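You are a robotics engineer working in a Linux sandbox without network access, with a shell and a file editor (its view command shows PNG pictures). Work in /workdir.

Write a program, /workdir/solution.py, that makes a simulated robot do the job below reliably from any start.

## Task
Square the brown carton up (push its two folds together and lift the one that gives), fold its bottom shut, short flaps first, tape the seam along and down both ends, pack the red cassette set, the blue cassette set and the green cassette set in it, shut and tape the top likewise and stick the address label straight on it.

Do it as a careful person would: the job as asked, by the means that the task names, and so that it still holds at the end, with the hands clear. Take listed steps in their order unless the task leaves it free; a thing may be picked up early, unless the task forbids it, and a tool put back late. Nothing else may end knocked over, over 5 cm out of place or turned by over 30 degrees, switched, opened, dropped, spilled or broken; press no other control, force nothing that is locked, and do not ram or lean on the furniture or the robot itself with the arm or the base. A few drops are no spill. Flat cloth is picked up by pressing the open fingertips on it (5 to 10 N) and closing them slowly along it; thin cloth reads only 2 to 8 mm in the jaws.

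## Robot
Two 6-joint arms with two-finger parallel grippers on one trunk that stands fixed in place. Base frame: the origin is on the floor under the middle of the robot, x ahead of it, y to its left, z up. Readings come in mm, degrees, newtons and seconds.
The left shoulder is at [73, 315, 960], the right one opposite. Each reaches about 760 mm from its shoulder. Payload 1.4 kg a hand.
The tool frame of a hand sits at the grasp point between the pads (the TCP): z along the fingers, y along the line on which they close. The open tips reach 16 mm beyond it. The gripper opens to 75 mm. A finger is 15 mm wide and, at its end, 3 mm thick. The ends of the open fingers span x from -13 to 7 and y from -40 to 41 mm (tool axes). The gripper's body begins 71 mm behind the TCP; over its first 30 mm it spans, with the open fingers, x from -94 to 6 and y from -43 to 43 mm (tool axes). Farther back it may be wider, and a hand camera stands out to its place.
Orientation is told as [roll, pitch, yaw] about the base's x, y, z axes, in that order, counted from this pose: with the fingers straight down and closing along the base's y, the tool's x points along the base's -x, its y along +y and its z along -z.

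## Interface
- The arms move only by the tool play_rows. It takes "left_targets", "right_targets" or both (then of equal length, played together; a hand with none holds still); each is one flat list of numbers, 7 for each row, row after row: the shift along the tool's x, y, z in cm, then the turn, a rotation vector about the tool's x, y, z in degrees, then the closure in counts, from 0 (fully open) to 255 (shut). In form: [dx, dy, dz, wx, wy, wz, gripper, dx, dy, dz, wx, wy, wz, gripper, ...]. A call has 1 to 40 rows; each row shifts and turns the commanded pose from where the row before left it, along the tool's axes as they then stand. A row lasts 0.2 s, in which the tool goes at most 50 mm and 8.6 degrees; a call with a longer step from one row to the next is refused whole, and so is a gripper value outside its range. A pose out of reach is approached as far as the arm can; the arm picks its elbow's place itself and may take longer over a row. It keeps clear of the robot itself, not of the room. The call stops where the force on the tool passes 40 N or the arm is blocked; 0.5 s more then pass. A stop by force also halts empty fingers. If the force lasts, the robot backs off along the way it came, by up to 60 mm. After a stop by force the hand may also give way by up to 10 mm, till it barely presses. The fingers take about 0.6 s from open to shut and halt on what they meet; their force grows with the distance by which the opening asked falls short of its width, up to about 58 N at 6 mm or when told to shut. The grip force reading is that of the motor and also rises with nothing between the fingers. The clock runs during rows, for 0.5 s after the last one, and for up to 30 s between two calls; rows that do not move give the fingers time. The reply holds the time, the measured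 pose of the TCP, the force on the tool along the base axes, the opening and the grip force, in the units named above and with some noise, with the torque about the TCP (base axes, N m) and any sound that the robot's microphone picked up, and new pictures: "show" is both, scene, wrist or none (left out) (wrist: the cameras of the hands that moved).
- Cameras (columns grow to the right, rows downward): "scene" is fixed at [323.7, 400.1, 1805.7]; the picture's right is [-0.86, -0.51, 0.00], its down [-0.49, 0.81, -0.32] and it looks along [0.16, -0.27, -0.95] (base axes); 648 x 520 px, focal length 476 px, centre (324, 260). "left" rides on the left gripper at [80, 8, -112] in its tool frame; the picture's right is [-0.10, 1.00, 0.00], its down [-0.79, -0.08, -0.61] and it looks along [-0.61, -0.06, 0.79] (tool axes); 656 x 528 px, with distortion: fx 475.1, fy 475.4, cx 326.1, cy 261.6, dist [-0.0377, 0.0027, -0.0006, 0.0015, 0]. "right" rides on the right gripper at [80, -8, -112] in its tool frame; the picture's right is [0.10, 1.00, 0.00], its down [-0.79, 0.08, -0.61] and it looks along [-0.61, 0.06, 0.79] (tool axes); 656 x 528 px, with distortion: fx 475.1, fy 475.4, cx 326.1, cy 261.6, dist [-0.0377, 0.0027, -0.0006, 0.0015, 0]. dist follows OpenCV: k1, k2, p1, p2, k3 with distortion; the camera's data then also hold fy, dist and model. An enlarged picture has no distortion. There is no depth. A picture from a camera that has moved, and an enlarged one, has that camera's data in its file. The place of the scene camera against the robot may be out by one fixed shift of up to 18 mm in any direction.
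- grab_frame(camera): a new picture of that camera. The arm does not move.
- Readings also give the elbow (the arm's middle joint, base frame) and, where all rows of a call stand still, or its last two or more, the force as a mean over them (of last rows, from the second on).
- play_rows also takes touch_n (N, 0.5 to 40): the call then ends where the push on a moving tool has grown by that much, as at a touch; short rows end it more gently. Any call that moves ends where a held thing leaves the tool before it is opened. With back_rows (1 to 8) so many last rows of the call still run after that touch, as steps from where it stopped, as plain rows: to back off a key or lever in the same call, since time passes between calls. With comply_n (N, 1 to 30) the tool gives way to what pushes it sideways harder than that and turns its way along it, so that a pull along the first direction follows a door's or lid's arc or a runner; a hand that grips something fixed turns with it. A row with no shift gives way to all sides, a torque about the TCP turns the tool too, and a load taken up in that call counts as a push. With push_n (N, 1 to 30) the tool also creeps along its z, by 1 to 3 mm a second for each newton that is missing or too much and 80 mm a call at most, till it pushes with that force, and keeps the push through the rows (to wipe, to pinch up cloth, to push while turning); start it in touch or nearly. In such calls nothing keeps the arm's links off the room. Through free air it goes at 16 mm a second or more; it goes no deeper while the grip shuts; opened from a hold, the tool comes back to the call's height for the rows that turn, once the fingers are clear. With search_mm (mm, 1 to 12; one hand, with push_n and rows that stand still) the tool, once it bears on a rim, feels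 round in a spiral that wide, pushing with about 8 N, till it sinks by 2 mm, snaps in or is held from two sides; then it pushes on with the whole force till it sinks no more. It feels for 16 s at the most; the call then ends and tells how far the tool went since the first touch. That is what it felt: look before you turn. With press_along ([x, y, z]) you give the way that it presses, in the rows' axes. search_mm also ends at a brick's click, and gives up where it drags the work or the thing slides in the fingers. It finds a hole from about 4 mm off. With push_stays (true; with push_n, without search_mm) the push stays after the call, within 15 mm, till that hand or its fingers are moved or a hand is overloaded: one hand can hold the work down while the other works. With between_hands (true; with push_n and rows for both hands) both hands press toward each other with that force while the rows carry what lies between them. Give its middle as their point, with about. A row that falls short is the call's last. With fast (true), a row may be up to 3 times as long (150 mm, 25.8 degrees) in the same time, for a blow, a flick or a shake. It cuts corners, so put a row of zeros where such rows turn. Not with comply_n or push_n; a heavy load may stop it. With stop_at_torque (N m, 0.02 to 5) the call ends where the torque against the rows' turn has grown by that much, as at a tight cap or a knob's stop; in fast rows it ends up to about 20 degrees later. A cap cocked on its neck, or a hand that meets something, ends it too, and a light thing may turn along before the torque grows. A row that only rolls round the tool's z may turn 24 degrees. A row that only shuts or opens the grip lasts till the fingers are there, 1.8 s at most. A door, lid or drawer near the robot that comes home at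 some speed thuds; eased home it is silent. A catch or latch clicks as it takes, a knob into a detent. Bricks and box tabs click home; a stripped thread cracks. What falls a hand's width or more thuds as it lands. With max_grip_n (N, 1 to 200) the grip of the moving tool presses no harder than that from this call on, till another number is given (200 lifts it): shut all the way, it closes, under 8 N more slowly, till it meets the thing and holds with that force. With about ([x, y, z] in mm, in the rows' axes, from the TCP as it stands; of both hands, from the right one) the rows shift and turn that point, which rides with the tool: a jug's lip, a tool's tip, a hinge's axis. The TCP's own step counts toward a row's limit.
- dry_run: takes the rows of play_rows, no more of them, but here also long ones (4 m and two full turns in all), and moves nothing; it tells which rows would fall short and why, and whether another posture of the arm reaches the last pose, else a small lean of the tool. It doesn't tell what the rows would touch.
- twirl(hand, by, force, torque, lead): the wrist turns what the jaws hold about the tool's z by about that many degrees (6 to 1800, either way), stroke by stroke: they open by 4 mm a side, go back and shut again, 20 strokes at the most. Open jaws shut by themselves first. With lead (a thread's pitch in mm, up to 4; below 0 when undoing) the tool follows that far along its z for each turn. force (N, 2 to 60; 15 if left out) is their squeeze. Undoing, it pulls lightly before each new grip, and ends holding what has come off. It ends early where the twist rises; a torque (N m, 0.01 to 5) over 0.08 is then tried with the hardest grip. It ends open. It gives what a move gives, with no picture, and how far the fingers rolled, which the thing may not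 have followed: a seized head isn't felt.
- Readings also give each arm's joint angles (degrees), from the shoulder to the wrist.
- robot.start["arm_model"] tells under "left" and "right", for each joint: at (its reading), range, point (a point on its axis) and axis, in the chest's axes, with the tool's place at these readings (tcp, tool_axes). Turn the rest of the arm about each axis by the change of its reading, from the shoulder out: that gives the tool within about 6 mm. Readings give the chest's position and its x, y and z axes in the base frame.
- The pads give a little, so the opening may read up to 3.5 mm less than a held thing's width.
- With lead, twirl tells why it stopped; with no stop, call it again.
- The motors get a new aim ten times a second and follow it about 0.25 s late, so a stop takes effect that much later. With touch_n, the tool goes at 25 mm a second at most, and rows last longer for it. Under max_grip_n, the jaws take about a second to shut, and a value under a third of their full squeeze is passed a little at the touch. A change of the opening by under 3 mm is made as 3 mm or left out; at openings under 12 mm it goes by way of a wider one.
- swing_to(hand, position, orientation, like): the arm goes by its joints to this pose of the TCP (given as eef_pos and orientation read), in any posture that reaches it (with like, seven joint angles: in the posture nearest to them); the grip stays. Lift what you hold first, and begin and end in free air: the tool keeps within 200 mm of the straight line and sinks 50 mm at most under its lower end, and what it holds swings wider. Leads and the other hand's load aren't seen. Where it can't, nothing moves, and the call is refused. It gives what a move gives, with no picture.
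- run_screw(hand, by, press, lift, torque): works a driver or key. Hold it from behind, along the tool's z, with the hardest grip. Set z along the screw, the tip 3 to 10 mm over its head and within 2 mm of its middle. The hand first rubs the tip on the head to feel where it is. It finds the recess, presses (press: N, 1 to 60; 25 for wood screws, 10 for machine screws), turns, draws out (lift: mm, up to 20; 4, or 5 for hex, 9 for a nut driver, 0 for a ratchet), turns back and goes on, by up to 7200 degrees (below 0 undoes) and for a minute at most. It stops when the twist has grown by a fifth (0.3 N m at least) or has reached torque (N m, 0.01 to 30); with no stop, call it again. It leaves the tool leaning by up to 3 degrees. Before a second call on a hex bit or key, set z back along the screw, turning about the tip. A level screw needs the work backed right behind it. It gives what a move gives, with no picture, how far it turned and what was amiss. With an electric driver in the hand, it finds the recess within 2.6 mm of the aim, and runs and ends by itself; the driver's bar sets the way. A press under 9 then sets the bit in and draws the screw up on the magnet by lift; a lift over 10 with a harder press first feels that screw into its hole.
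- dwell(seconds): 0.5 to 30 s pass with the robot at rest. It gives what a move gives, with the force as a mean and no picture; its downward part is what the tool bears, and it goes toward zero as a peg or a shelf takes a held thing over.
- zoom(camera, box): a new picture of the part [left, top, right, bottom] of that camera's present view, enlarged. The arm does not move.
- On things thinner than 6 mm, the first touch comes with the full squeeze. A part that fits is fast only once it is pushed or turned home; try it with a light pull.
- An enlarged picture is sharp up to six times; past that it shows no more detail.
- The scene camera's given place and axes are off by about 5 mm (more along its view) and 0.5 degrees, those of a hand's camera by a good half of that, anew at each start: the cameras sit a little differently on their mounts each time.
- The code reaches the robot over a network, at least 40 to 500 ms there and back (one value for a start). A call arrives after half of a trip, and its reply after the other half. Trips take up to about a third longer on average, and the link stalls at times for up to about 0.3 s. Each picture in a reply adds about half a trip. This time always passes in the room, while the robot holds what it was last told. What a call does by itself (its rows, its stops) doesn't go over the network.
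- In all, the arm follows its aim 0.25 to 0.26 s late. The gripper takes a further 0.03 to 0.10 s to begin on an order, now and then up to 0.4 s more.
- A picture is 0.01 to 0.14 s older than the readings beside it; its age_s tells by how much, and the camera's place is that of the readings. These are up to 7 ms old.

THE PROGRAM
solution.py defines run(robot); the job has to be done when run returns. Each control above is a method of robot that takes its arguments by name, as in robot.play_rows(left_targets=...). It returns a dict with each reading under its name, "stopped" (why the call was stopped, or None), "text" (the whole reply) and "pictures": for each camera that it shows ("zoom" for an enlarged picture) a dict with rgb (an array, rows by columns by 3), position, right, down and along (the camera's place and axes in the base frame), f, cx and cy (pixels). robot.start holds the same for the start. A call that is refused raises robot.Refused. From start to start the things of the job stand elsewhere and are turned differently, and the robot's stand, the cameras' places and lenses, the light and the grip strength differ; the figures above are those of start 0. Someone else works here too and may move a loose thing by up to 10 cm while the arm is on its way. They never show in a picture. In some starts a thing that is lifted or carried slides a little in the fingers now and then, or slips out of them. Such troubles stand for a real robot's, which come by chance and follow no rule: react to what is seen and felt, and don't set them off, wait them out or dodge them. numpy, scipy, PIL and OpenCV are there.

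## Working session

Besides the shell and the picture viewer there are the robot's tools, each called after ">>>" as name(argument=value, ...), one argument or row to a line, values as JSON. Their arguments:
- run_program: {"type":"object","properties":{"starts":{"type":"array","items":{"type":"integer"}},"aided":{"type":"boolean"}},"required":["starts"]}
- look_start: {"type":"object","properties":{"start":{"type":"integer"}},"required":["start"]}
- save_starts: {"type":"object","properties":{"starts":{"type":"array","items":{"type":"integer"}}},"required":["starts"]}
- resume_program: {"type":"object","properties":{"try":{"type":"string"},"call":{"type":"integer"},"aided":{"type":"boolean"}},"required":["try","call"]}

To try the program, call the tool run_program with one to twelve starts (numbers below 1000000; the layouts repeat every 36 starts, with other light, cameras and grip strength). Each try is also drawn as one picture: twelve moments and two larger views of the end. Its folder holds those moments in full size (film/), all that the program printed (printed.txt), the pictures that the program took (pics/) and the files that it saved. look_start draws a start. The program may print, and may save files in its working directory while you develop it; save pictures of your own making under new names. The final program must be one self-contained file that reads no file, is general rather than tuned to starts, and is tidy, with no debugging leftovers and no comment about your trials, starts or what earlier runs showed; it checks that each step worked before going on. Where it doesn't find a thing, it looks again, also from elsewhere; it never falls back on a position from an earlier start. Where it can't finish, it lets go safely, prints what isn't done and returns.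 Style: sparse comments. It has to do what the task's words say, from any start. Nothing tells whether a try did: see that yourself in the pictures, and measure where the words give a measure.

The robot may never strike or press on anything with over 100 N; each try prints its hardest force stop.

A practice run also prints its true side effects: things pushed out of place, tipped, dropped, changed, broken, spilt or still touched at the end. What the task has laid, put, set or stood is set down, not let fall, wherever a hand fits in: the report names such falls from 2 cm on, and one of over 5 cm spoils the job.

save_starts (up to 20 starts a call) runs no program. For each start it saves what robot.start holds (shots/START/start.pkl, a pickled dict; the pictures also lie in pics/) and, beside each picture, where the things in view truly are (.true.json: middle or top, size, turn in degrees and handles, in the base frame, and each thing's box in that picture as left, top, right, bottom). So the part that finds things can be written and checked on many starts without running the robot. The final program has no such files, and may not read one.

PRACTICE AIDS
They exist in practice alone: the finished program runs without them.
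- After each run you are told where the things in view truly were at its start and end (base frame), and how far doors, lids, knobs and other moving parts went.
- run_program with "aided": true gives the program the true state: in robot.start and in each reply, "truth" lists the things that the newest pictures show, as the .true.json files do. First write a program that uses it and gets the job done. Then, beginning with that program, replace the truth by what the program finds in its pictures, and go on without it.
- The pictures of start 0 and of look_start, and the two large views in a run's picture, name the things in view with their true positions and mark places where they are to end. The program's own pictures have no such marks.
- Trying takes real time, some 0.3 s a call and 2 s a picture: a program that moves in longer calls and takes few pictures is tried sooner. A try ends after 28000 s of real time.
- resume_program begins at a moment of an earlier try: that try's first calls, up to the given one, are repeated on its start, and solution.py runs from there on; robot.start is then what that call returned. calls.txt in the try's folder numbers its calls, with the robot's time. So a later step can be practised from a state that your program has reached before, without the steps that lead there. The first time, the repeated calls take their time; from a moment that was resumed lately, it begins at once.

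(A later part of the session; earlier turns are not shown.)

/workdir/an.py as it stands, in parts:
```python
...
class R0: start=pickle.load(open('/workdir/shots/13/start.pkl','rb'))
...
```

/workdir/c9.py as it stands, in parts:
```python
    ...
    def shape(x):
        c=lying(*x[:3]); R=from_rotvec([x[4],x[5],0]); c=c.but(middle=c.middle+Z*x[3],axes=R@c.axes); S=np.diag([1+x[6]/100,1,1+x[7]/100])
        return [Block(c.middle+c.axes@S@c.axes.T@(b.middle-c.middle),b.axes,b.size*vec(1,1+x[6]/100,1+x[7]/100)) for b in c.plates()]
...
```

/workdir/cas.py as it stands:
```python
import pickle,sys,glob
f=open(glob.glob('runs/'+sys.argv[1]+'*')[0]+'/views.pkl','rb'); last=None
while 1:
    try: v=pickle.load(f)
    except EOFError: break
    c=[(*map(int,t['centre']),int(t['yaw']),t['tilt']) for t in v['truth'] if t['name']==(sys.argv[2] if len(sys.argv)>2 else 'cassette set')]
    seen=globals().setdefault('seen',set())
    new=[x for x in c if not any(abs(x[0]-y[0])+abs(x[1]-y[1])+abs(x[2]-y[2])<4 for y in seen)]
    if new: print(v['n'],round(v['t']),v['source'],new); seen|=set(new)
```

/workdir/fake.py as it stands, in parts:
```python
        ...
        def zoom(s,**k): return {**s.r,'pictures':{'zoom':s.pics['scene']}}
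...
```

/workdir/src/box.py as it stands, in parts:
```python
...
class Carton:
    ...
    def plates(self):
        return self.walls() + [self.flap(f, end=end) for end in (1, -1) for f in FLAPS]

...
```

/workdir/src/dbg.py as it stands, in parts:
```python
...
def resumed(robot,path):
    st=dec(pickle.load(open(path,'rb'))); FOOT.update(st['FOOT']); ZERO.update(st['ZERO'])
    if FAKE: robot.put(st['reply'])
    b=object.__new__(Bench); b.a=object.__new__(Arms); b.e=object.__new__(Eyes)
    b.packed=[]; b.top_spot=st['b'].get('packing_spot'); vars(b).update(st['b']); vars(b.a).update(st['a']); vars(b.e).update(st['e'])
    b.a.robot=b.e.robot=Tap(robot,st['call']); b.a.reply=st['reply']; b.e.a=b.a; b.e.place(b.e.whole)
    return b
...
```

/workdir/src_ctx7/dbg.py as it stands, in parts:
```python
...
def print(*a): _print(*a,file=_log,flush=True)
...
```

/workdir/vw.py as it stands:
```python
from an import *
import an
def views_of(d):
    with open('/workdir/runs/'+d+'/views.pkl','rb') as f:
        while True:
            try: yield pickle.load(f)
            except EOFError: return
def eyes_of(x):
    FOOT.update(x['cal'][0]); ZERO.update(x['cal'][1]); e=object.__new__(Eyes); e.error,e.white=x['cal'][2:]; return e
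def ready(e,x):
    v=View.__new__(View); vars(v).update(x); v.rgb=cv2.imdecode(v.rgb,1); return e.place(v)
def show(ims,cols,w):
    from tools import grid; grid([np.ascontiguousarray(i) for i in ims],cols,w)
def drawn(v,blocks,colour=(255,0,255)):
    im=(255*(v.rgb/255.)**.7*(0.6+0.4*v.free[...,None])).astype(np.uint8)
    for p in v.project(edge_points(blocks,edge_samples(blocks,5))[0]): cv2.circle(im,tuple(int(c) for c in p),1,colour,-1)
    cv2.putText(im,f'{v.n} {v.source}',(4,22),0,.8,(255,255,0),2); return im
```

```bash
cd /workdir && cat src/erect.py; sed -n '/>> 4/,$p' runs/081_start28/log.txt | sed 's/[][(),]/ /g; s/\. / /g; s/  */ /g' | cut -c1-200
```

```text
def approach(ps, Rs, backs=(60, 30, 0)):
    """The poses by which the hand comes in along its fingers to the first pose of each path."""
    return ps[:, :1] - np.outer(backs, (1, 1, 1)) * Rs[:, :1, :, 2], repeated(Rs[:, 0], len(backs))


def best_path(plan):
    return [x[np.argmax(plan[0])] for x in plan]


def standing_plan(a, box, spot, blocks):
    """Score, path and hand for pinching the lying carton's upper bottom flap, turning it up and taking it over spot."""
    flap, t, options = (1, 1), np.linspace(0, 1, 25), []
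    pitch, on = np.minimum(90, 144 * t), np.clip(1.5 * t - 0.4, 0, 1)
    middles = box.middle + np.outer(on, spot.middle - box.middle)
    middles[:, 2] = TABLE + 74 * cos(pitch) + 120 * sin(pitch) + np.minimum(25, 100 * t)
    along, lean, roll = np.array(list(itertools.product((-50, -25, 0, 25, 50), range(-50, 51, 10), (90, -90))), float).T
    for side, bend in itertools.product(SIDES, (25, 35)):
        swing = wrap(bearing(spot.axes[:, 0]) - bearing(box.axes[:, 0]) + 90 + 90 * SIGN[side])
        track = [box.but(middle=m, axes=R) for m, R in zip(middles, rot(Z, swing * on) @ rot(box.axes[:, 0], -pitch) @ box.axes)]
        bends = np.minimum(0, pitch - bend)
        ps = np.stack([c.on_flap(flap, angle, 44, along) for c, angle in zip(track, bends)], 1)
        Rs = np.array([c.flap_axes(flap, angle) for c, angle in zip(track, bends)]) @ (rot(X, 180 + lean) @ rot(Z, roll))[:, None]
        score = np.minimum.reduce([a.score(side, ps[:, ::3], Rs[:, ::3], 10, blocks, other=False),
                                   a.score(side, *approach(ps, Rs), 75, blocks + [box.flap(f) for f in FLAPS if f != flap], other=False) + 3,
                                   a.score(side, *approach(ps[:, ::-1], Rs[:, ::-1], (50, 0)), 40, blocks, other=False) + 3])
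        options.append((*best_path((np.minimum(score, 10) - np.abs(along) / 25 - bend / 10 + 2.5, ps, Rs)), side))
    return max(options, key=lambda option: option[0])


def is_lying(box):
    return box.axes[2, 1] > 0.7


def stand_up(b):
    """Stands the tube on its top flaps."""
    a = b.a
    for _ in range(5):
        if not is_lying(b.box):
            return
        if b.box.shear < 45:
            open_carton(b)
        box, tube = b.box, b.standing.but(shear=b.box.shear - 4)
        score, ps, Rs, side = standing_plan(a, box, b.standing, b.blocks('carton'))
        note('stand', score, side, ps[0], Rs[0][:, 2])
        if score < -3:
            bring_carton(b)
            continue
        a.park(OTHER[side], b.blocks())
        a.closure[side] = 0
        a.travel(side, ps[0] - Rs[0][:, 2] * 70, Rs[0], b.blocks())
        if b.box_moved([side]):
            see_lying(b, box.shear)
            continue
        a.move(side, ps[0], Rs[0], speed=15)
        a.grip(side, 0, max_grip_n=30)
        spy(b, 'pinched')
        try:
            a.play({side: through(list(zip(ps, Rs)))})
            spy(b, 'turned')
            a.shift(side, -Z * 6, speed=3)
            a.feel(side, -Z, 30)
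        except Slipped:
            pass
        a.grip(side, 40)
        a.shift(side, -a.aim[side][1][:, 2] * 60)
        b.set_box(tube)
        if not b.see_box((12, 6, 7, 6), [box, lying(*flat_pose(box), 30)]).axes[2, 2] > 0.7:
            see_lying(b, b.box.shear)
    raise Trouble('the carton does not get stood up')


def toward(box, goal, shares=(1, 2 / 3, 1 / 3)):
    """The carton as it is, at shares of its way to the goal."""
    w = rotvec(box.axes.T @ goal.axes)
    return [box.but(middle=box.middle + (goal.middle - box.middle) * t, axes=box.axes @ from_rotvec(w * t)) for t in shares]


def tube_track(box, via, far, goal):
    """The tube's states as it goes to via, is sheared to far and back to square there, and goes on to the goal."""
    leg = lambda c, end: [c.but(middle=p, axes=R) for p, R in glide((c.middle, c.axes), (end.middle, end.axes), 15, 4)]
    track = [box] + leg(box, via)
    if far:
        track += [track[-1].but(shear=angle) for angle in (*np.linspace(box.shear, far, 13)[1:], *[far] * 12, *np.linspace(far, 90, 11))]
    return track + leg(track[-1], goal)


def flap_paths(a, side, flap, track, blocks):
    """Scores and paths for a hand that comes down on a long flap of the standing tube and takes it along the track."""
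    along, lean, roll = np.array(list(itertools.product((-70, -45, -20, 0, 20, 45, 70), range(-70, 71, 10), (90, -90))), float).T
    states = [(track[0], track[0].folds[FLAPS.index(flap)], radius) for radius in (96, 46)] + [(c, 0, 46) for c in track[1:]] + [(track[-1], 0, 96)]
    ps = np.stack([c.on_flap(flap, angle, radius, along) for c, angle, radius in states], 1)
    Rs = np.array([c.flap_axes(flap, angle) for c, angle, _ in states]) @ (rot(X, 180 + lean) @ rot(Z, roll))[:, None]
    checked = np.linspace(2, len(states) - 1, 8).astype(int)
    score = np.minimum(a.score(side, ps[:, :2], Rs[:, :2], 40, blocks + [track[0].flap(f) for f in SHORT], [track[0].flap(flap)], False), 11)
    best = np.argsort(np.abs(along) / 50 - np.minimum(score, inverse(side, ps, Rs)[1].min(1)))[:48]
    score = np.minimum(score[best], a.score(side, ps[best][:, checked], Rs[best][:, checked], 10, blocks, other=False))
    return score - np.abs(along[best]) / 50, ps[best], Rs[best]


def squaring_plan(a, track, blocks):
    return a.pair({s: flap_paths(a, s, flap, track, blocks) for s, flap in zip(SIDES, LONG)}, (36, 36), 24)


def dragging_plan(a, track, blocks):
    options = [(best_path(flap_paths(a, s, flap, track, blocks)), s) for s in SIDES for flap in LONG]
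    (score, ps, Rs), side = max(options, key=lambda option: option[0][0])
    return score, {side: (ps, Rs)}


def standing_place(b):
    """Where the tube is best stood up, so that both hands get at its flaps while it is still slanted."""
    blocks, spot = b.blocks('carton', *ORDER), place_of(b.spot)
    places = sorted(itertools.product(range(410, 491, 20), range(-90, 61, 25), range(-40, -4, 10)),
                    key=lambda p: norm((p - 0.75 * vec(425, -40, -17) - 0.25 * spot) * (1, 0.7, 2)))

    def room(box):
        rim = outline(Block((*box.middle[:2], TABLE + 30), box.axes, box.body().size))
        return min(inside(b.table, box.middle) / 3 - 22, gap(rim, blocks[1:]) - 25)

    place, score = first_good((Carton((x, y, TABLE + 119), yaw, 50) for x, y, yaw in places),
                              (room, lambda box: squaring_plan(b.a, tube_track(box, box, 140, box), blocks)[0]), 7)
    note('standing', score, place_of(place))
    return place


def square(b):
    """Works the standing tube's creases until it stays square, and takes it to the work spot."""
    a, over = b.a, {1: 140.0, -1: 46.0}
    for _ in range(7):
        box, blocks = b.box, b.blocks('carton')
        way = 1 if box.shear < 90 else -1
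        off = abs(box.shear - 90) > 4.5 and box.under.max() < 45
        if not off and at_spot(box, b.spot):
            return
        far, home = over[way] if off else None, b.standing if off else b.spot
        tracks = [tube_track(box, box, far, goal) for goal in toward(box, b.spot, (1, 0.5, 0) if off else (1, 0.7, 0.4))]
        track, score = first_good(tracks + [tube_track(box, home, far, home)], [lambda track: squaring_plan(a, track, blocks)[0]], 3)
        plan = squaring_plan
        if score < 0:
            tracks, plan, off = [tube_track(box, goal, None, goal) for goal in toward(box, home)], dragging_plan, False
            track = first_good(tracks, [lambda track: plan(a, track, blocks)[0]], 3)[0]
        score, plans = plan(a, track, blocks)
        note('square', score, box.shear, over[way], list(plans), place_of(track[-1]))
        a.travel_both({s: parked(s) for s in SIDES} | {s: (ps[0], Rs[0]) for s, (ps, Rs) in plans.items()}, (38, 38), parts(b))
        if b.box_moved(plans):
            b.see_box((12, 6, 3, 4))
            continue
        a.play({s: glide(a.aim[s], (ps[1], Rs[1]), 15) + [(ps[1], Rs[1], 255)] for s, (ps, Rs) in plans.items()}, max_grip_n=30)
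        spy(b, 'pinched')
        a.play({s: list(zip(ps, Rs))[1:-1] for s, (ps, Rs) in plans.items()})
        spy(b, 'sheared')
        a.play({s: [(ps[-2], Rs[-2], counts(36))] + glide(a.aim[s], (ps[-1], Rs[-1]), 15) for s, (ps, Rs) in plans.items()})
        b.set_box(track[-1])
        over[way] += off * np.clip(90 - b.see_box((6, 4, 6, 4)).shear, -10, 10)
    if abs(b.box.shear - 90) > 8:
        raise Trouble('the carton does not stay square')


def at_spot(box, spot):
    return norm((box.middle - spot.middle)[:2]) < 14 and box.axes[:, 0] @ spot.axes[:, 0] > cos(6)
>> 4 stand it up
stand 9.0 left 373.1 175.7 904.4 0.46 -0.81 -0.37 
moved? 0.1 -0.1 4.5 -0.4 96.7 1520
 #294 pinched W 51.6 473.5 191 798.5 -93.0 0 l -2 -1 2 0 0 0 0.0 r -1 0 -1 0 0 0 0.0 
 #296 turned W 51.6 473.5 191 798.5 -93.0 0 l 0 -1 4 1 -1 1 0.0 r -1 -1 -1 0 0 0 0.0 
 lift -3.3 4.4 92.7 
 seen 463.8 187.2 806.9 -93.2 50.2 4.1 1.4 -6.7 6.2 | W 51.6 473.5 191 798.5 -93.0 0 
 seen 468.4 186.1 798.6 -93.4 51.7 0 0 0 0 | W 51.6 473.5 191 798.5 -93.0 0 
stand 9.0 left 381.9 147.8 896.2 0.48 -0.8 -0.37 
moved? -1.6 -0.7 4.9 -0.1 97.4 1540
 #327 pinched W 45.1 480 183.5 793.5 -91.0 0 l -1 1 2 0 0 0 0.0 r -1 1 -2 0 0 -1 0.0 
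 #329 turned W 45.1 480 183.5 793.5 -91.0 0 l 1 -1 3 0 0 0 0.0 r -1 1 -2 0 -1 -1 0.0 
 lift 1.4 5.5 93.5 
 seen 471 179.7 798.6 -90.8 43.6 1.1 0.7 -4.1 -1.5 | W 45.1 480 183.5 793.5 
 seen 473.4 178.2 794 -90.5 45.9 0 0 0 0 | W 45.1 480 183.5 793.5 -91.0 0 
stand 9.0 left 388.9 130.3 891.5 0.52 -0.77 -0.37 
moved? -1.9 -0.5 3.6 0.2 97.3 1470
 #360 pinched W 43.3 480 182 792 -91.0 0 l 0 -1 1 0 0 0 0.0 r 0 1 0 0 0 1 0.0 
 #362 turned W 43.3 480 182 792 -91.0 0 l 1 -1 4 2 0 0 0.0 r 0 1 0 0 0 1 0.0 
 lift 3.4 7.9 93.9 
 seen 471.4 177.8 794 -90.8 42.1 0.3 0.7 -4.6 0.8 | W 43.3 480 182 792 -91.0 0 
 seen 472.1 176.5 792.2 -90.6 43.9 0 0 0 0 | W 43.3 480 182 792 -91.0 0 
bring 472.6 226.9 -90.6 460 235 -90 True 1
push 11.0 0.24 -0.31 -0.92 0.5 -0.01 -0.87 
moved? 1.1 0.1 0 -0.1 99.4 1680
 #408 over W 119.7 477.5 267 807.5 -93.0 2 l 1 0 -3 -2 1 1 0.0 r -1 6 -2 -2 -4 2 0.0 
 seen 467.9 202.7 809.1 -92.8 69.1 0 0 0 0 | W 69.1 475.5 208.5 809 -93.0 0 
stand 9.0 left 382.7 181.9 906.6 0.49 -0.79 -0.37 
moved? -0.5 0.3 2.1 0.4 96.2 1560
 #425 pinched W 55.1 Bb:2 480.5 193 801 -92.0 0 l 2 -1 0 0 0 0 0.0 r -4 1 -1 0 0 0 0.0 
 #427 turned W 55.1 Bb:2 480.5 193 801 -92.0 0 l 2 0 3 0 0 -1 0.0 r -3 1 -1 0 -1 0 0.0 
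 lift -1.4 7.6 86.4 62.8 
 seen 470.3 190.2 809.1 -92.2 52.2 2.3 0.7 -5.6 2.9 | W 55.1 Bb:2 480.5 193 801 -92.0 0 
 seen 474.1 187.8 801.2 -92.1 55.2 0 0 0 0 | W 55.1 Bb:2 480.5 193 801 -92.0 0 
stand 9.0 left 388.6 151 898.7 0.5 -0.79 -0.37 
moved? -1.6 -0.7 2.7 0.3 98.7 1550
 #458 pinched W 49.5 Bb:2 482 186.5 797 -91.0 0 l 2 -1 0 0 0 0 0.0 r -1 -2 -1 0 0 0 0.0 
 #460 turned W 49.5 Bb:2 482 186.5 797 -91.0 0 l 2 0 3 0 0 -1 0.0 r -1 -2 -1 0 0 -1 0.0 
 lift 0.1 4.8 93.9 
 seen 472.9 182.1 801.2 -91.1 49.0 3.9 -3 -4.4 2.6 | W 49.5 Bb:2 482 186.5 797 -91.0 0 
 seen 475 181.1 797.2 -91.1 49.8 0 0 0 0 | W 49.5 Bb:2 482 186.5 797 -91.0 0 
TROUBLE Trouble 'the carton does not get stood up' stand_up
 seen 475 180.4 798.3 -91.4 51.3 0 0 0 0 | W 49.5 Bb:2 482 186.5 797 -91.0 0 
stand 9.0 left 390 138.6 895.9 0.51 -0.78 -0.37 
moved? -0.73 -0.58 0.34 0.62 90.6 1490
 #504 pinched W 47.2 Bb:2 482 184.5 795 -91.0 0 l 1 -1 0 0 0 0 0.0 r -2 1 0 0 0 0 0.0 
 #506 turned W 47.2 Bb:2 482 184.5 795 -91.0 0 l 3 -1 3 0 -1 0 0.0 r -2 1 0 1 0 1 0.0 
 lift 0.7 5.8 91.7 
 seen 473.1 179.6 798.3 -91.5 47.0 5.5 -2.6 -4.7 1.6 | W 47.2 Bb:2 482 184.5 795 -91.0 0 
 seen 475.2 178.9 795.4 -91.2 47.6 0 0 0 0 | W 47.2 Bb:2 482 184.5 795 -91.0 0 
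stand 9.0 left 390.2 133.5 893 0.51 -0.78 -0.37 
moved? -0.8 0 1.4 0.6 95.9 1480
 #537 pinched W 47.1 Bb:2 482 184.5 795 -91.0 0 l 3 0 0 0 0 0 0.0 r -2 -1 0 0 0 0 0.0 
 #539 turned W 47.1 Bb:2 482 184.5 795 -91.0 0 l 3 0 3 2 0 0 0.0 r -2 -1 -1 1 0 0 0.0 
 lift 4.1 4.8 94.2 
 seen 472.8 181 795.4 -90.9 45.4 1.6 -0.9 -3 -0.6 | W 47.1 Bb:2 482 184.5 795 -91.0 0 
 seen 473.5 180.3 795.1 -90.8 47.3 0 0 0 0 | W 47.1 Bb:2 482 184.5 795 -91.0 0 
stand 9.0 left 388.8 134.1 892.7 0.52 -0.77 -0.37 
moved? 0.2 -1.2 -0.7 0.3 97.4 1520
 #570 pinched W 47.1 Bb:2 482 184.5 795 -91.0 0 l 3 0 1 0 0 0 0.0 r -2 0 0 0 0 0 0.0 
 #572 turned W 47.1 Bb:2 482 184.5 795 -91.0 0 l 4 -1 1 1 0 1 0.0 r -2 0 0 1 -1 0 0.0 
 lift 1.8 4.9 91.0 
 seen 473.3 181.4 795.1 -91.0 44.8 1.8 -1.5 -3.9 0.5 | W 47.1 Bb:2 482 184.5 795 -91.0 0 
 seen 474.6 180.1 794.9 -91.0 47.0 0 0 0 0 | W 47.1 Bb:2 482 184.5 795 -91.0 0 
stand 9.0 left 389.7 133.9 892.5 0.51 -0.78 -0.37 
moved? -0.6 -1 -1 0.5 97.3 1500
 #603 pinched W 47.1 Bb:2 482 184.5 795 -91.0 0 l 3 -1 1 0 0 0 0.0 r -1 1 -2 1 0 1 0.0 
 #605 turned W 47.1 Bb:2 482 184.5 795 -91.0 0 l 4 -1 2 0 0 0 0.0 r -1 1 -2 1 0 0 0.0 
 lift 1.6 7.9 92.7 
 seen 473.2 181.4 794.9 -91.2 44.6 0.7 0.1 -4.3 -0.9 | W 47.1 Bb:2 482 184.5 795 
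 seen 472.8 180.2 795 -91.1 47.1 0 0 0 0 | W 47.1 Bb:2 482 184.5 795 -91.0 0 
stand 9.0 left 387.9 134.1 892.6 0.51 -0.78 -0.37 
moved? 0.6 -1 -2.3 0.6 97.4 1510
 #636 pinched W 47.1 Bb:2 482 184.5 795 -91.0 0 l 4 -1 1 0 0 0 0.0 r -3 0 -1 0 0 0 0.0 
 #638 turned W 47.1 Bb:2 482 184.5 795 -91.0 0 l 5 -2 3 -1 0 0 0.0 r -3 0 -1 0 -1 0 0.0 
 lift 0.1 5.5 93.8 
 seen 471.8 180.1 795 -90.9 46.6 5.1 -1.6 -4.6 1.8 | W 47.1 Bb:2 482 184.5 795 -91.0 0 
 seen 473.1 180.6 794.5 -91.0 46.5 0 0 0 0 | W 47.1 Bb:2 482 184.5 795 -91.0 0 
TROUBLE Trouble 'the carton does not get stood up' stand_up
 seen 474.8 179.4 795.3 -91.1 47.5 0 0 0 0 | W 47.1 Bb:2 482 184.5 795 -91.0 0 
stand 9.0 left 389.9 133.7 892.8 0.51 -0.78 -0.37 
resync left 0.5 0.6 -0 -1.7 0.4 -0.3 
moved? -0.4 -0.4 -3 0.5 94.6 1490
 #683 pinched W 47.1 Bb:2 482 184.5 795 -91.0 0 l 1 1 -4 0 0 0 0.0 r -2 0 -3 1 0 0 0.0 
 #685 turned W 47.1 Bb:2 482 184.5 795 -91.0 0 l 5 1 -2 0 0 -1 0.0 r -2 0 -3 0 1 0 0.0 
 lift 0.4 6.3 92.6 
 seen 473.4 181.6 795.3 -91.1 44.4 0.3 -2.3 -3.8 -1.5 | W 47.1 Bb:2 482 184.5 795 
resync left 0.1 1.7 -1.4 1 0.6 0.2 
 seen 474.6 180.1 794.5 -91.2 46.5 0 0 0 0 | W 47.1 Bb:2 482 184.5 795 -91.0 0 
stand 9.0 left 389.6 133.7 892 0.51 -0.78 -0.37 
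resync left 0.6 0.4 0.4 -2.2 -0 0.3 
moved? 0.1 -0.7 -1.4 0.1 96.7 1500
 #718 pinched W 47.1 Bb:2 482 184.5 795 -91.0 0 l 1 2 -3 0 0 0 0.0 r -2 -1 -1 0 0 0 0.0 
 #720 turned W 47.1 Bb:2 482 184.5 795 -91.0 0 l 5 3 -1 0 -1 0 0.0 r -2 -1 -1 0 0 0 0.0 
 lift -1.3 6.3 92.5 
 seen 473.2 179.9 794.5 -91.2 46.5 4.3 -0.3 -5.1 3.4 | W 47.1 Bb:2 482 184.5 795 -91.0 0 
 seen 472.9 180.2 794.9 -91.0 47.1 0 0 0 0 | W 47.1 Bb:2 482 184.5 795 -91.0 0 
stand 9.0 left 388.1 134 892.5 0.51 -0.77 -0.37 
moved? 1.1 -1 -2.2 0.4 96.0 1500
 #751 pinched W 47.1 Bb:2 482 184.5 795 -91.0 0 l 1 2 0 0 0 0 0.0 r 0 1 -2 0 -1 0 0.0 
 #753 turned W 47.1 Bb:2 482 184.5 795 -91.0 0 l 6 4 0 2 -1 1 0.0 r 0 1 -2 1 -1 1 0.0 
 lift 0.7 5.8 92.3 
 seen 472.9 181.3 794.9 -90.9 44.8 1.4 -0.7 -3.9 0.5 | W 47.1 Bb:2 482 184.5 795 -91.0 0 
 seen 474.1 180.2 795 -91.1 47.1 0 0 0 0 | W 47.1 Bb:2 482 184.5 795 -91.0 0 
stand 9.0 left 389.2 134.1 892.5 0.51 -0.78 -0.37 
moved? -0.5 -1 -2.2 0.5 96.0 1500
 #784 pinched W 47.1 Bb:2 482 184.5 795 -91.0 0 l 3 2 0 0 0 0 0.0 r -1 0 -1 0 0 0 0.0 
 #786 turned W 47.1 Bb:2 482 184.5 795 -91.0 0 l 6 4 -1 1 -1 0 0.0 r -1 0 -1 0 -2 0 0.0 
resync left -0.8 1.7 -2.3 1.5 -0.8 0.2 
 lift 0.9 8.0 93.5 
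 seen 471.9 180.4 795 -91.3 46.2 5.4 -1.7 -4 0.8 | W 47.1 Bb:2 482 184.5 795 -91.0 0 
 seen 473.2 180.2 794.2 -91.4 46.2 0 0 0 0 | W 47.1 Bb:2 482 184.5 795 -91.0 0 
stand 9.0 left 388 133.8 891.7 0.51 -0.78 -0.37 
resync left -0.5 1 0.5 -1.7 -0.7 -1.3 
moved? 2.1 -0.8 -2.3 0.4 96.0 1510
 #819 pinched W 47.1 Bb:2 482 184.5 795 -91.0 0 l 1 2 -2 0 0 0 0.0 r -1 -1 1 0 0 0 0.0 
 #821 turned W 47.1 Bb:2 482 184.5 795 -91.0 0 l 5 3 -1 0 0 0 0.0 r -1 -1 1 0 0 0 0.0 
resync left -0.5 1.4 -1.7 0.9 -0.4 0.6 
 lift -1.2 4.6 95.1 
 seen 473.6 180.8 794.2 -91.0 45.6 1.4 -0.3 -4.5 2.4 | W 47.1 Bb:2 482 184.5 795 -91.0 0 
 seen 472.9 179.7 794.8 -91.0 46.8 0 0 0 0 | W 47.1 Bb:2 482 184.5 795 -91.0 0 
TROUBLE Trouble 'the carton does not get stood up' stand_up
GAVE UP the carton does not get stood up
```

```bash
cd /workdir && sed -n '1,/>> 4/p' runs/081_start28/log.txt | sed 's/[][(),]/ /g; s/\. / /g; s/  */ /g' | cut -c1-170; python3 cas.py 081_start28
```

```text
>> 0 find the things
== checkpoint 0 call 94 t 140.4 cpu 31.1
>> 1 find room to work
spot 8 440 -50 -15 
turning 435 40 7 5
standing 5.6 410 -15 -40 
opening 460 235 -90 7
== checkpoint 1 call 94 t 140.4 cpu 57.9
>> 2 make room
 seen 337 -4.1 748.1 -74.2 3.6 0 0 0 0 | W 2.0 345.5 -2 746.5 -73.0 0 
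glance blue 262.8 326 776 279.4 325.9 776 
bring 318 63.1 -74.2 460 235 -90 False 20
clear green green blue red 188 182 182
pick green 2 0 0 0 26 0.21 0 -0.98 12.3 464.5 580 
pick green 2 0 0 0 26 0.21 0 -0.98 10.7 464.5 580 
put -0.3 0.7 -3.7 36.4 13.6
clear blue blue red 188 139 139
pick blue 0 0 0 0 26 0 0 -1 13.0 244.5 460 
pick blue 0 0 0 0 26 0 0 -1 13.0 244.5 460 
pick blue 0 0 0 0 26 0 0 -1 13.0 244.5 460 
put 0.3 0.4 -2.7 36.4 14.8
clear red red 188 50 50
pick red 0 0 0 0 26 0 0 -1 13.0 324.5 540 
put 0.4 0.9 -2.8 36.4 15.6
slide 13.8 318 63.1 -74.2 460 235 -90 
moved? 1.8 -1.3 -2.1 0.6 93.1 1600
 seen 454.8 155.3 749.3 -89.8 4.6 0 0 0 0 | W 2.0 462.5 160 746.5 -90.0 0 
bring 454.5 225.1 -89.8 460 235 -90 True 1
== checkpoint 2 call 200 t 335.7 cpu 92.2
>> 3 open the carton
bring 454.5 225.1 -89.8 460 235 -90 True 1
part 9.0 0.35 0.61 -0.71 0.72 0 -0.69 
moved? 0.6 1.5 -3.4 -0.1 94.0 2150
STOP 380.2 stopped in row 2 left hand : the force on the tool passed its limit at 42 N the readings are from after the stop ; the commanded pose is now the measured one
ledge 4.9 5.3 2.6 -1.1 -107.2 7.5 
under 8.1 335.8 -16.2 9.6 -1.2 -107.6 6 
 #243 lifted W 20.9 470 164.5 771 -91.0 2 l -19 1 -15 -2 -1 11 74.1 r -6 6 6 1 -3 -2 0.0 
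 seen 462.8 157.2 752 -91.2 6.8 0 0 0 0 | W 5.5 470.5 160.5 750.5 -91.0 0 
bring 464.2 226.7 -91.2 460 235 -90 True 1
push 11.0 0.19 -0.31 -0.93 0.41 -0.01 -0.91 
moved? 0.43 -0.3 -0.89 -0.29 98.9 1830
 #277 over W 119.8 470 267.5 808.5 -95.0 2 l 2 -1 -3 -2 1 2 0.0 r 1 9 2 -2 -4 1 0.0 
 seen 459.4 198.7 806.9 -94.8 64.5 0 0 0 0 | W 64.6 466.5 204 807 -95.0 0 
== checkpoint 3 call 286 t 477.2 cpu 116.4
>> 4 stand it up
1 0 scene [(435, 303, 776, 23, 0), (272, 329, 776, 89, 0), (454, 444, 776, -175, 0)]
116 210 left [(494, 390, 776, -178, 0)]
134 236 left [(472, 583, 776, -149, 0)]
160 274 left [(251, 464, 776, 150, 0)]
176 306 left [(333, 543, 776, 60, 0)]
```

```bash
cd /workdir && cat > /tmp/t5.py <<'E'
import sys; sys.path.insert(0,'/workdir')
from vw import *
import glob,os
from PIL import Image
X_=[x for x in views_of('081_start28') if 286<x['n']<296 or 318<x['n']<330]
print([(x['n'],x['source']) for x in X_])
b=resumed(R0,'/workdir/runs/081_start28/ck_3.pkl'); print(b.box.middle,b.box.shear,b.box.folds)
ims=[drawn(ready(eyes_of(x),x),b.box.plates()) for x in X_[:2]]
fs=sorted(glob.glob('/workdir/runs/081_start28/pics/*zoom.png'),key=lambda f:int(os.path.basename(f).split('_')[0]))
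im0=cv2.imdecode(X_[1]['rgb'],1).astype(int)
k=np.argmin([np.abs(cv2.resize(np.array(Image.open(f).convert('RGB')),im0.shape[1::-1]).astype(int)-im0).mean() for f in fs]); print(fs[k:k+3])
ims+=[np.array(Image.open(f).convert('RGB')) for f in fs[k+1:k+2]]
show(ims,3,520)
E
python3 /tmp/t5.py; grep -h -A3 '^stand ' runs/081_start*/log.txt | grep -E '^stand|pinched' | sed 's/[][(),]/ /g; s/\. / /g; s/  */ /g' | cut -c1-120 | grep -v ' 4[0-9]\.[0-9] Bb' | awk 'NR<8 || NR>30' | head -30
```

```text
[(290, 'left'), (291, 'scene'), (319, 'scene'), (323, 'left'), (324, 'scene')]
[459.4 198.7 806.9] 64.52864246890114 [0. 0. 0. 0.]
['/workdir/runs/081_start28/pics/328_zoom.png', '/workdir/runs/081_start28/pics/332_zoom.png', '/workdir/runs/081_start28/pics/334_zoom.png']
stand 10.0 right 385.3 105.2 898.6 0.79 0.49 -0.37 
 #273 pinched W 58.7 Bb:-15 Ft:4 491 136.5 813.5 -94.0 8 l 1 1 -1 0 0 0 0.0 r -2 3 -5 0 0 0 2.9 
stand 10.0 left 381.5 73.4 898 0.84 -0.4 -0.37 
 #266 pinched W 56.1 Bb:-15 469.5 114.5 811.5 -83.0 8 l -3 4 -5 0 0 0 2.9 r -3 3 2 0 0 0 0.0 
stand 10.0 left 425.9 99.8 898.2 0.56 -0.78 -0.27 
 #250 pinched W 62.1 Bb:-15 512 128 814 -93.0 7 l -2 1 -8 0 0 0 2.7 r -1 1 1 0 0 0 0.0 
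stand 9.0 left 373.1 175.7 904.4 0.46 -0.81 -0.37 
 #262 pinched W 52.5 Bb:-14 Ft:4 476.5 91 811.5 -94.0 9 l -1 -1 1 0 0 0 0.0 r -2 2 -3 0 0 0 2.7 
stand 10.0 left 374.9 76.6 897.5 0.81 -0.46 -0.37 
 #236 pinched W 57.9 Bb:-15 Fb:1 Lb:1 Ft:4 468.5 118.5 813 -87.0 8 l -3 2 -7 0 0 0 2.7 r -1 -1 0 0 0 0 0.0 
stand 10.0 left 402.2 89 898.2 0.51 -0.82 -0.27 
 #239 pinched W 60.3 Bb:-13 499 120.5 816 -95.0 9 l -3 1 -8 0 0 0 2.9 r 1 -2 0 0 0 0 0.0 
stand 10.0 left 430.2 78.6 897.7 0.58 -0.77 -0.27 
 #321 pinched W 60.0 Bb:-14 527 103.5 815 -92.0 8 l -4 0 -8 0 0 0 2.6 r 0 -2 3 0 0 0 0.0 
stand 10.0 left 402.6 45.5 896.8 0.49 -0.83 -0.27 
 #239 pinched W 56.9 Bb:-13 Ft:5 508 72.5 814 -98.0 8 l -4 0 -7 0 0 0 2.9 r -1 2 2 0 0 -1 0.0 
```

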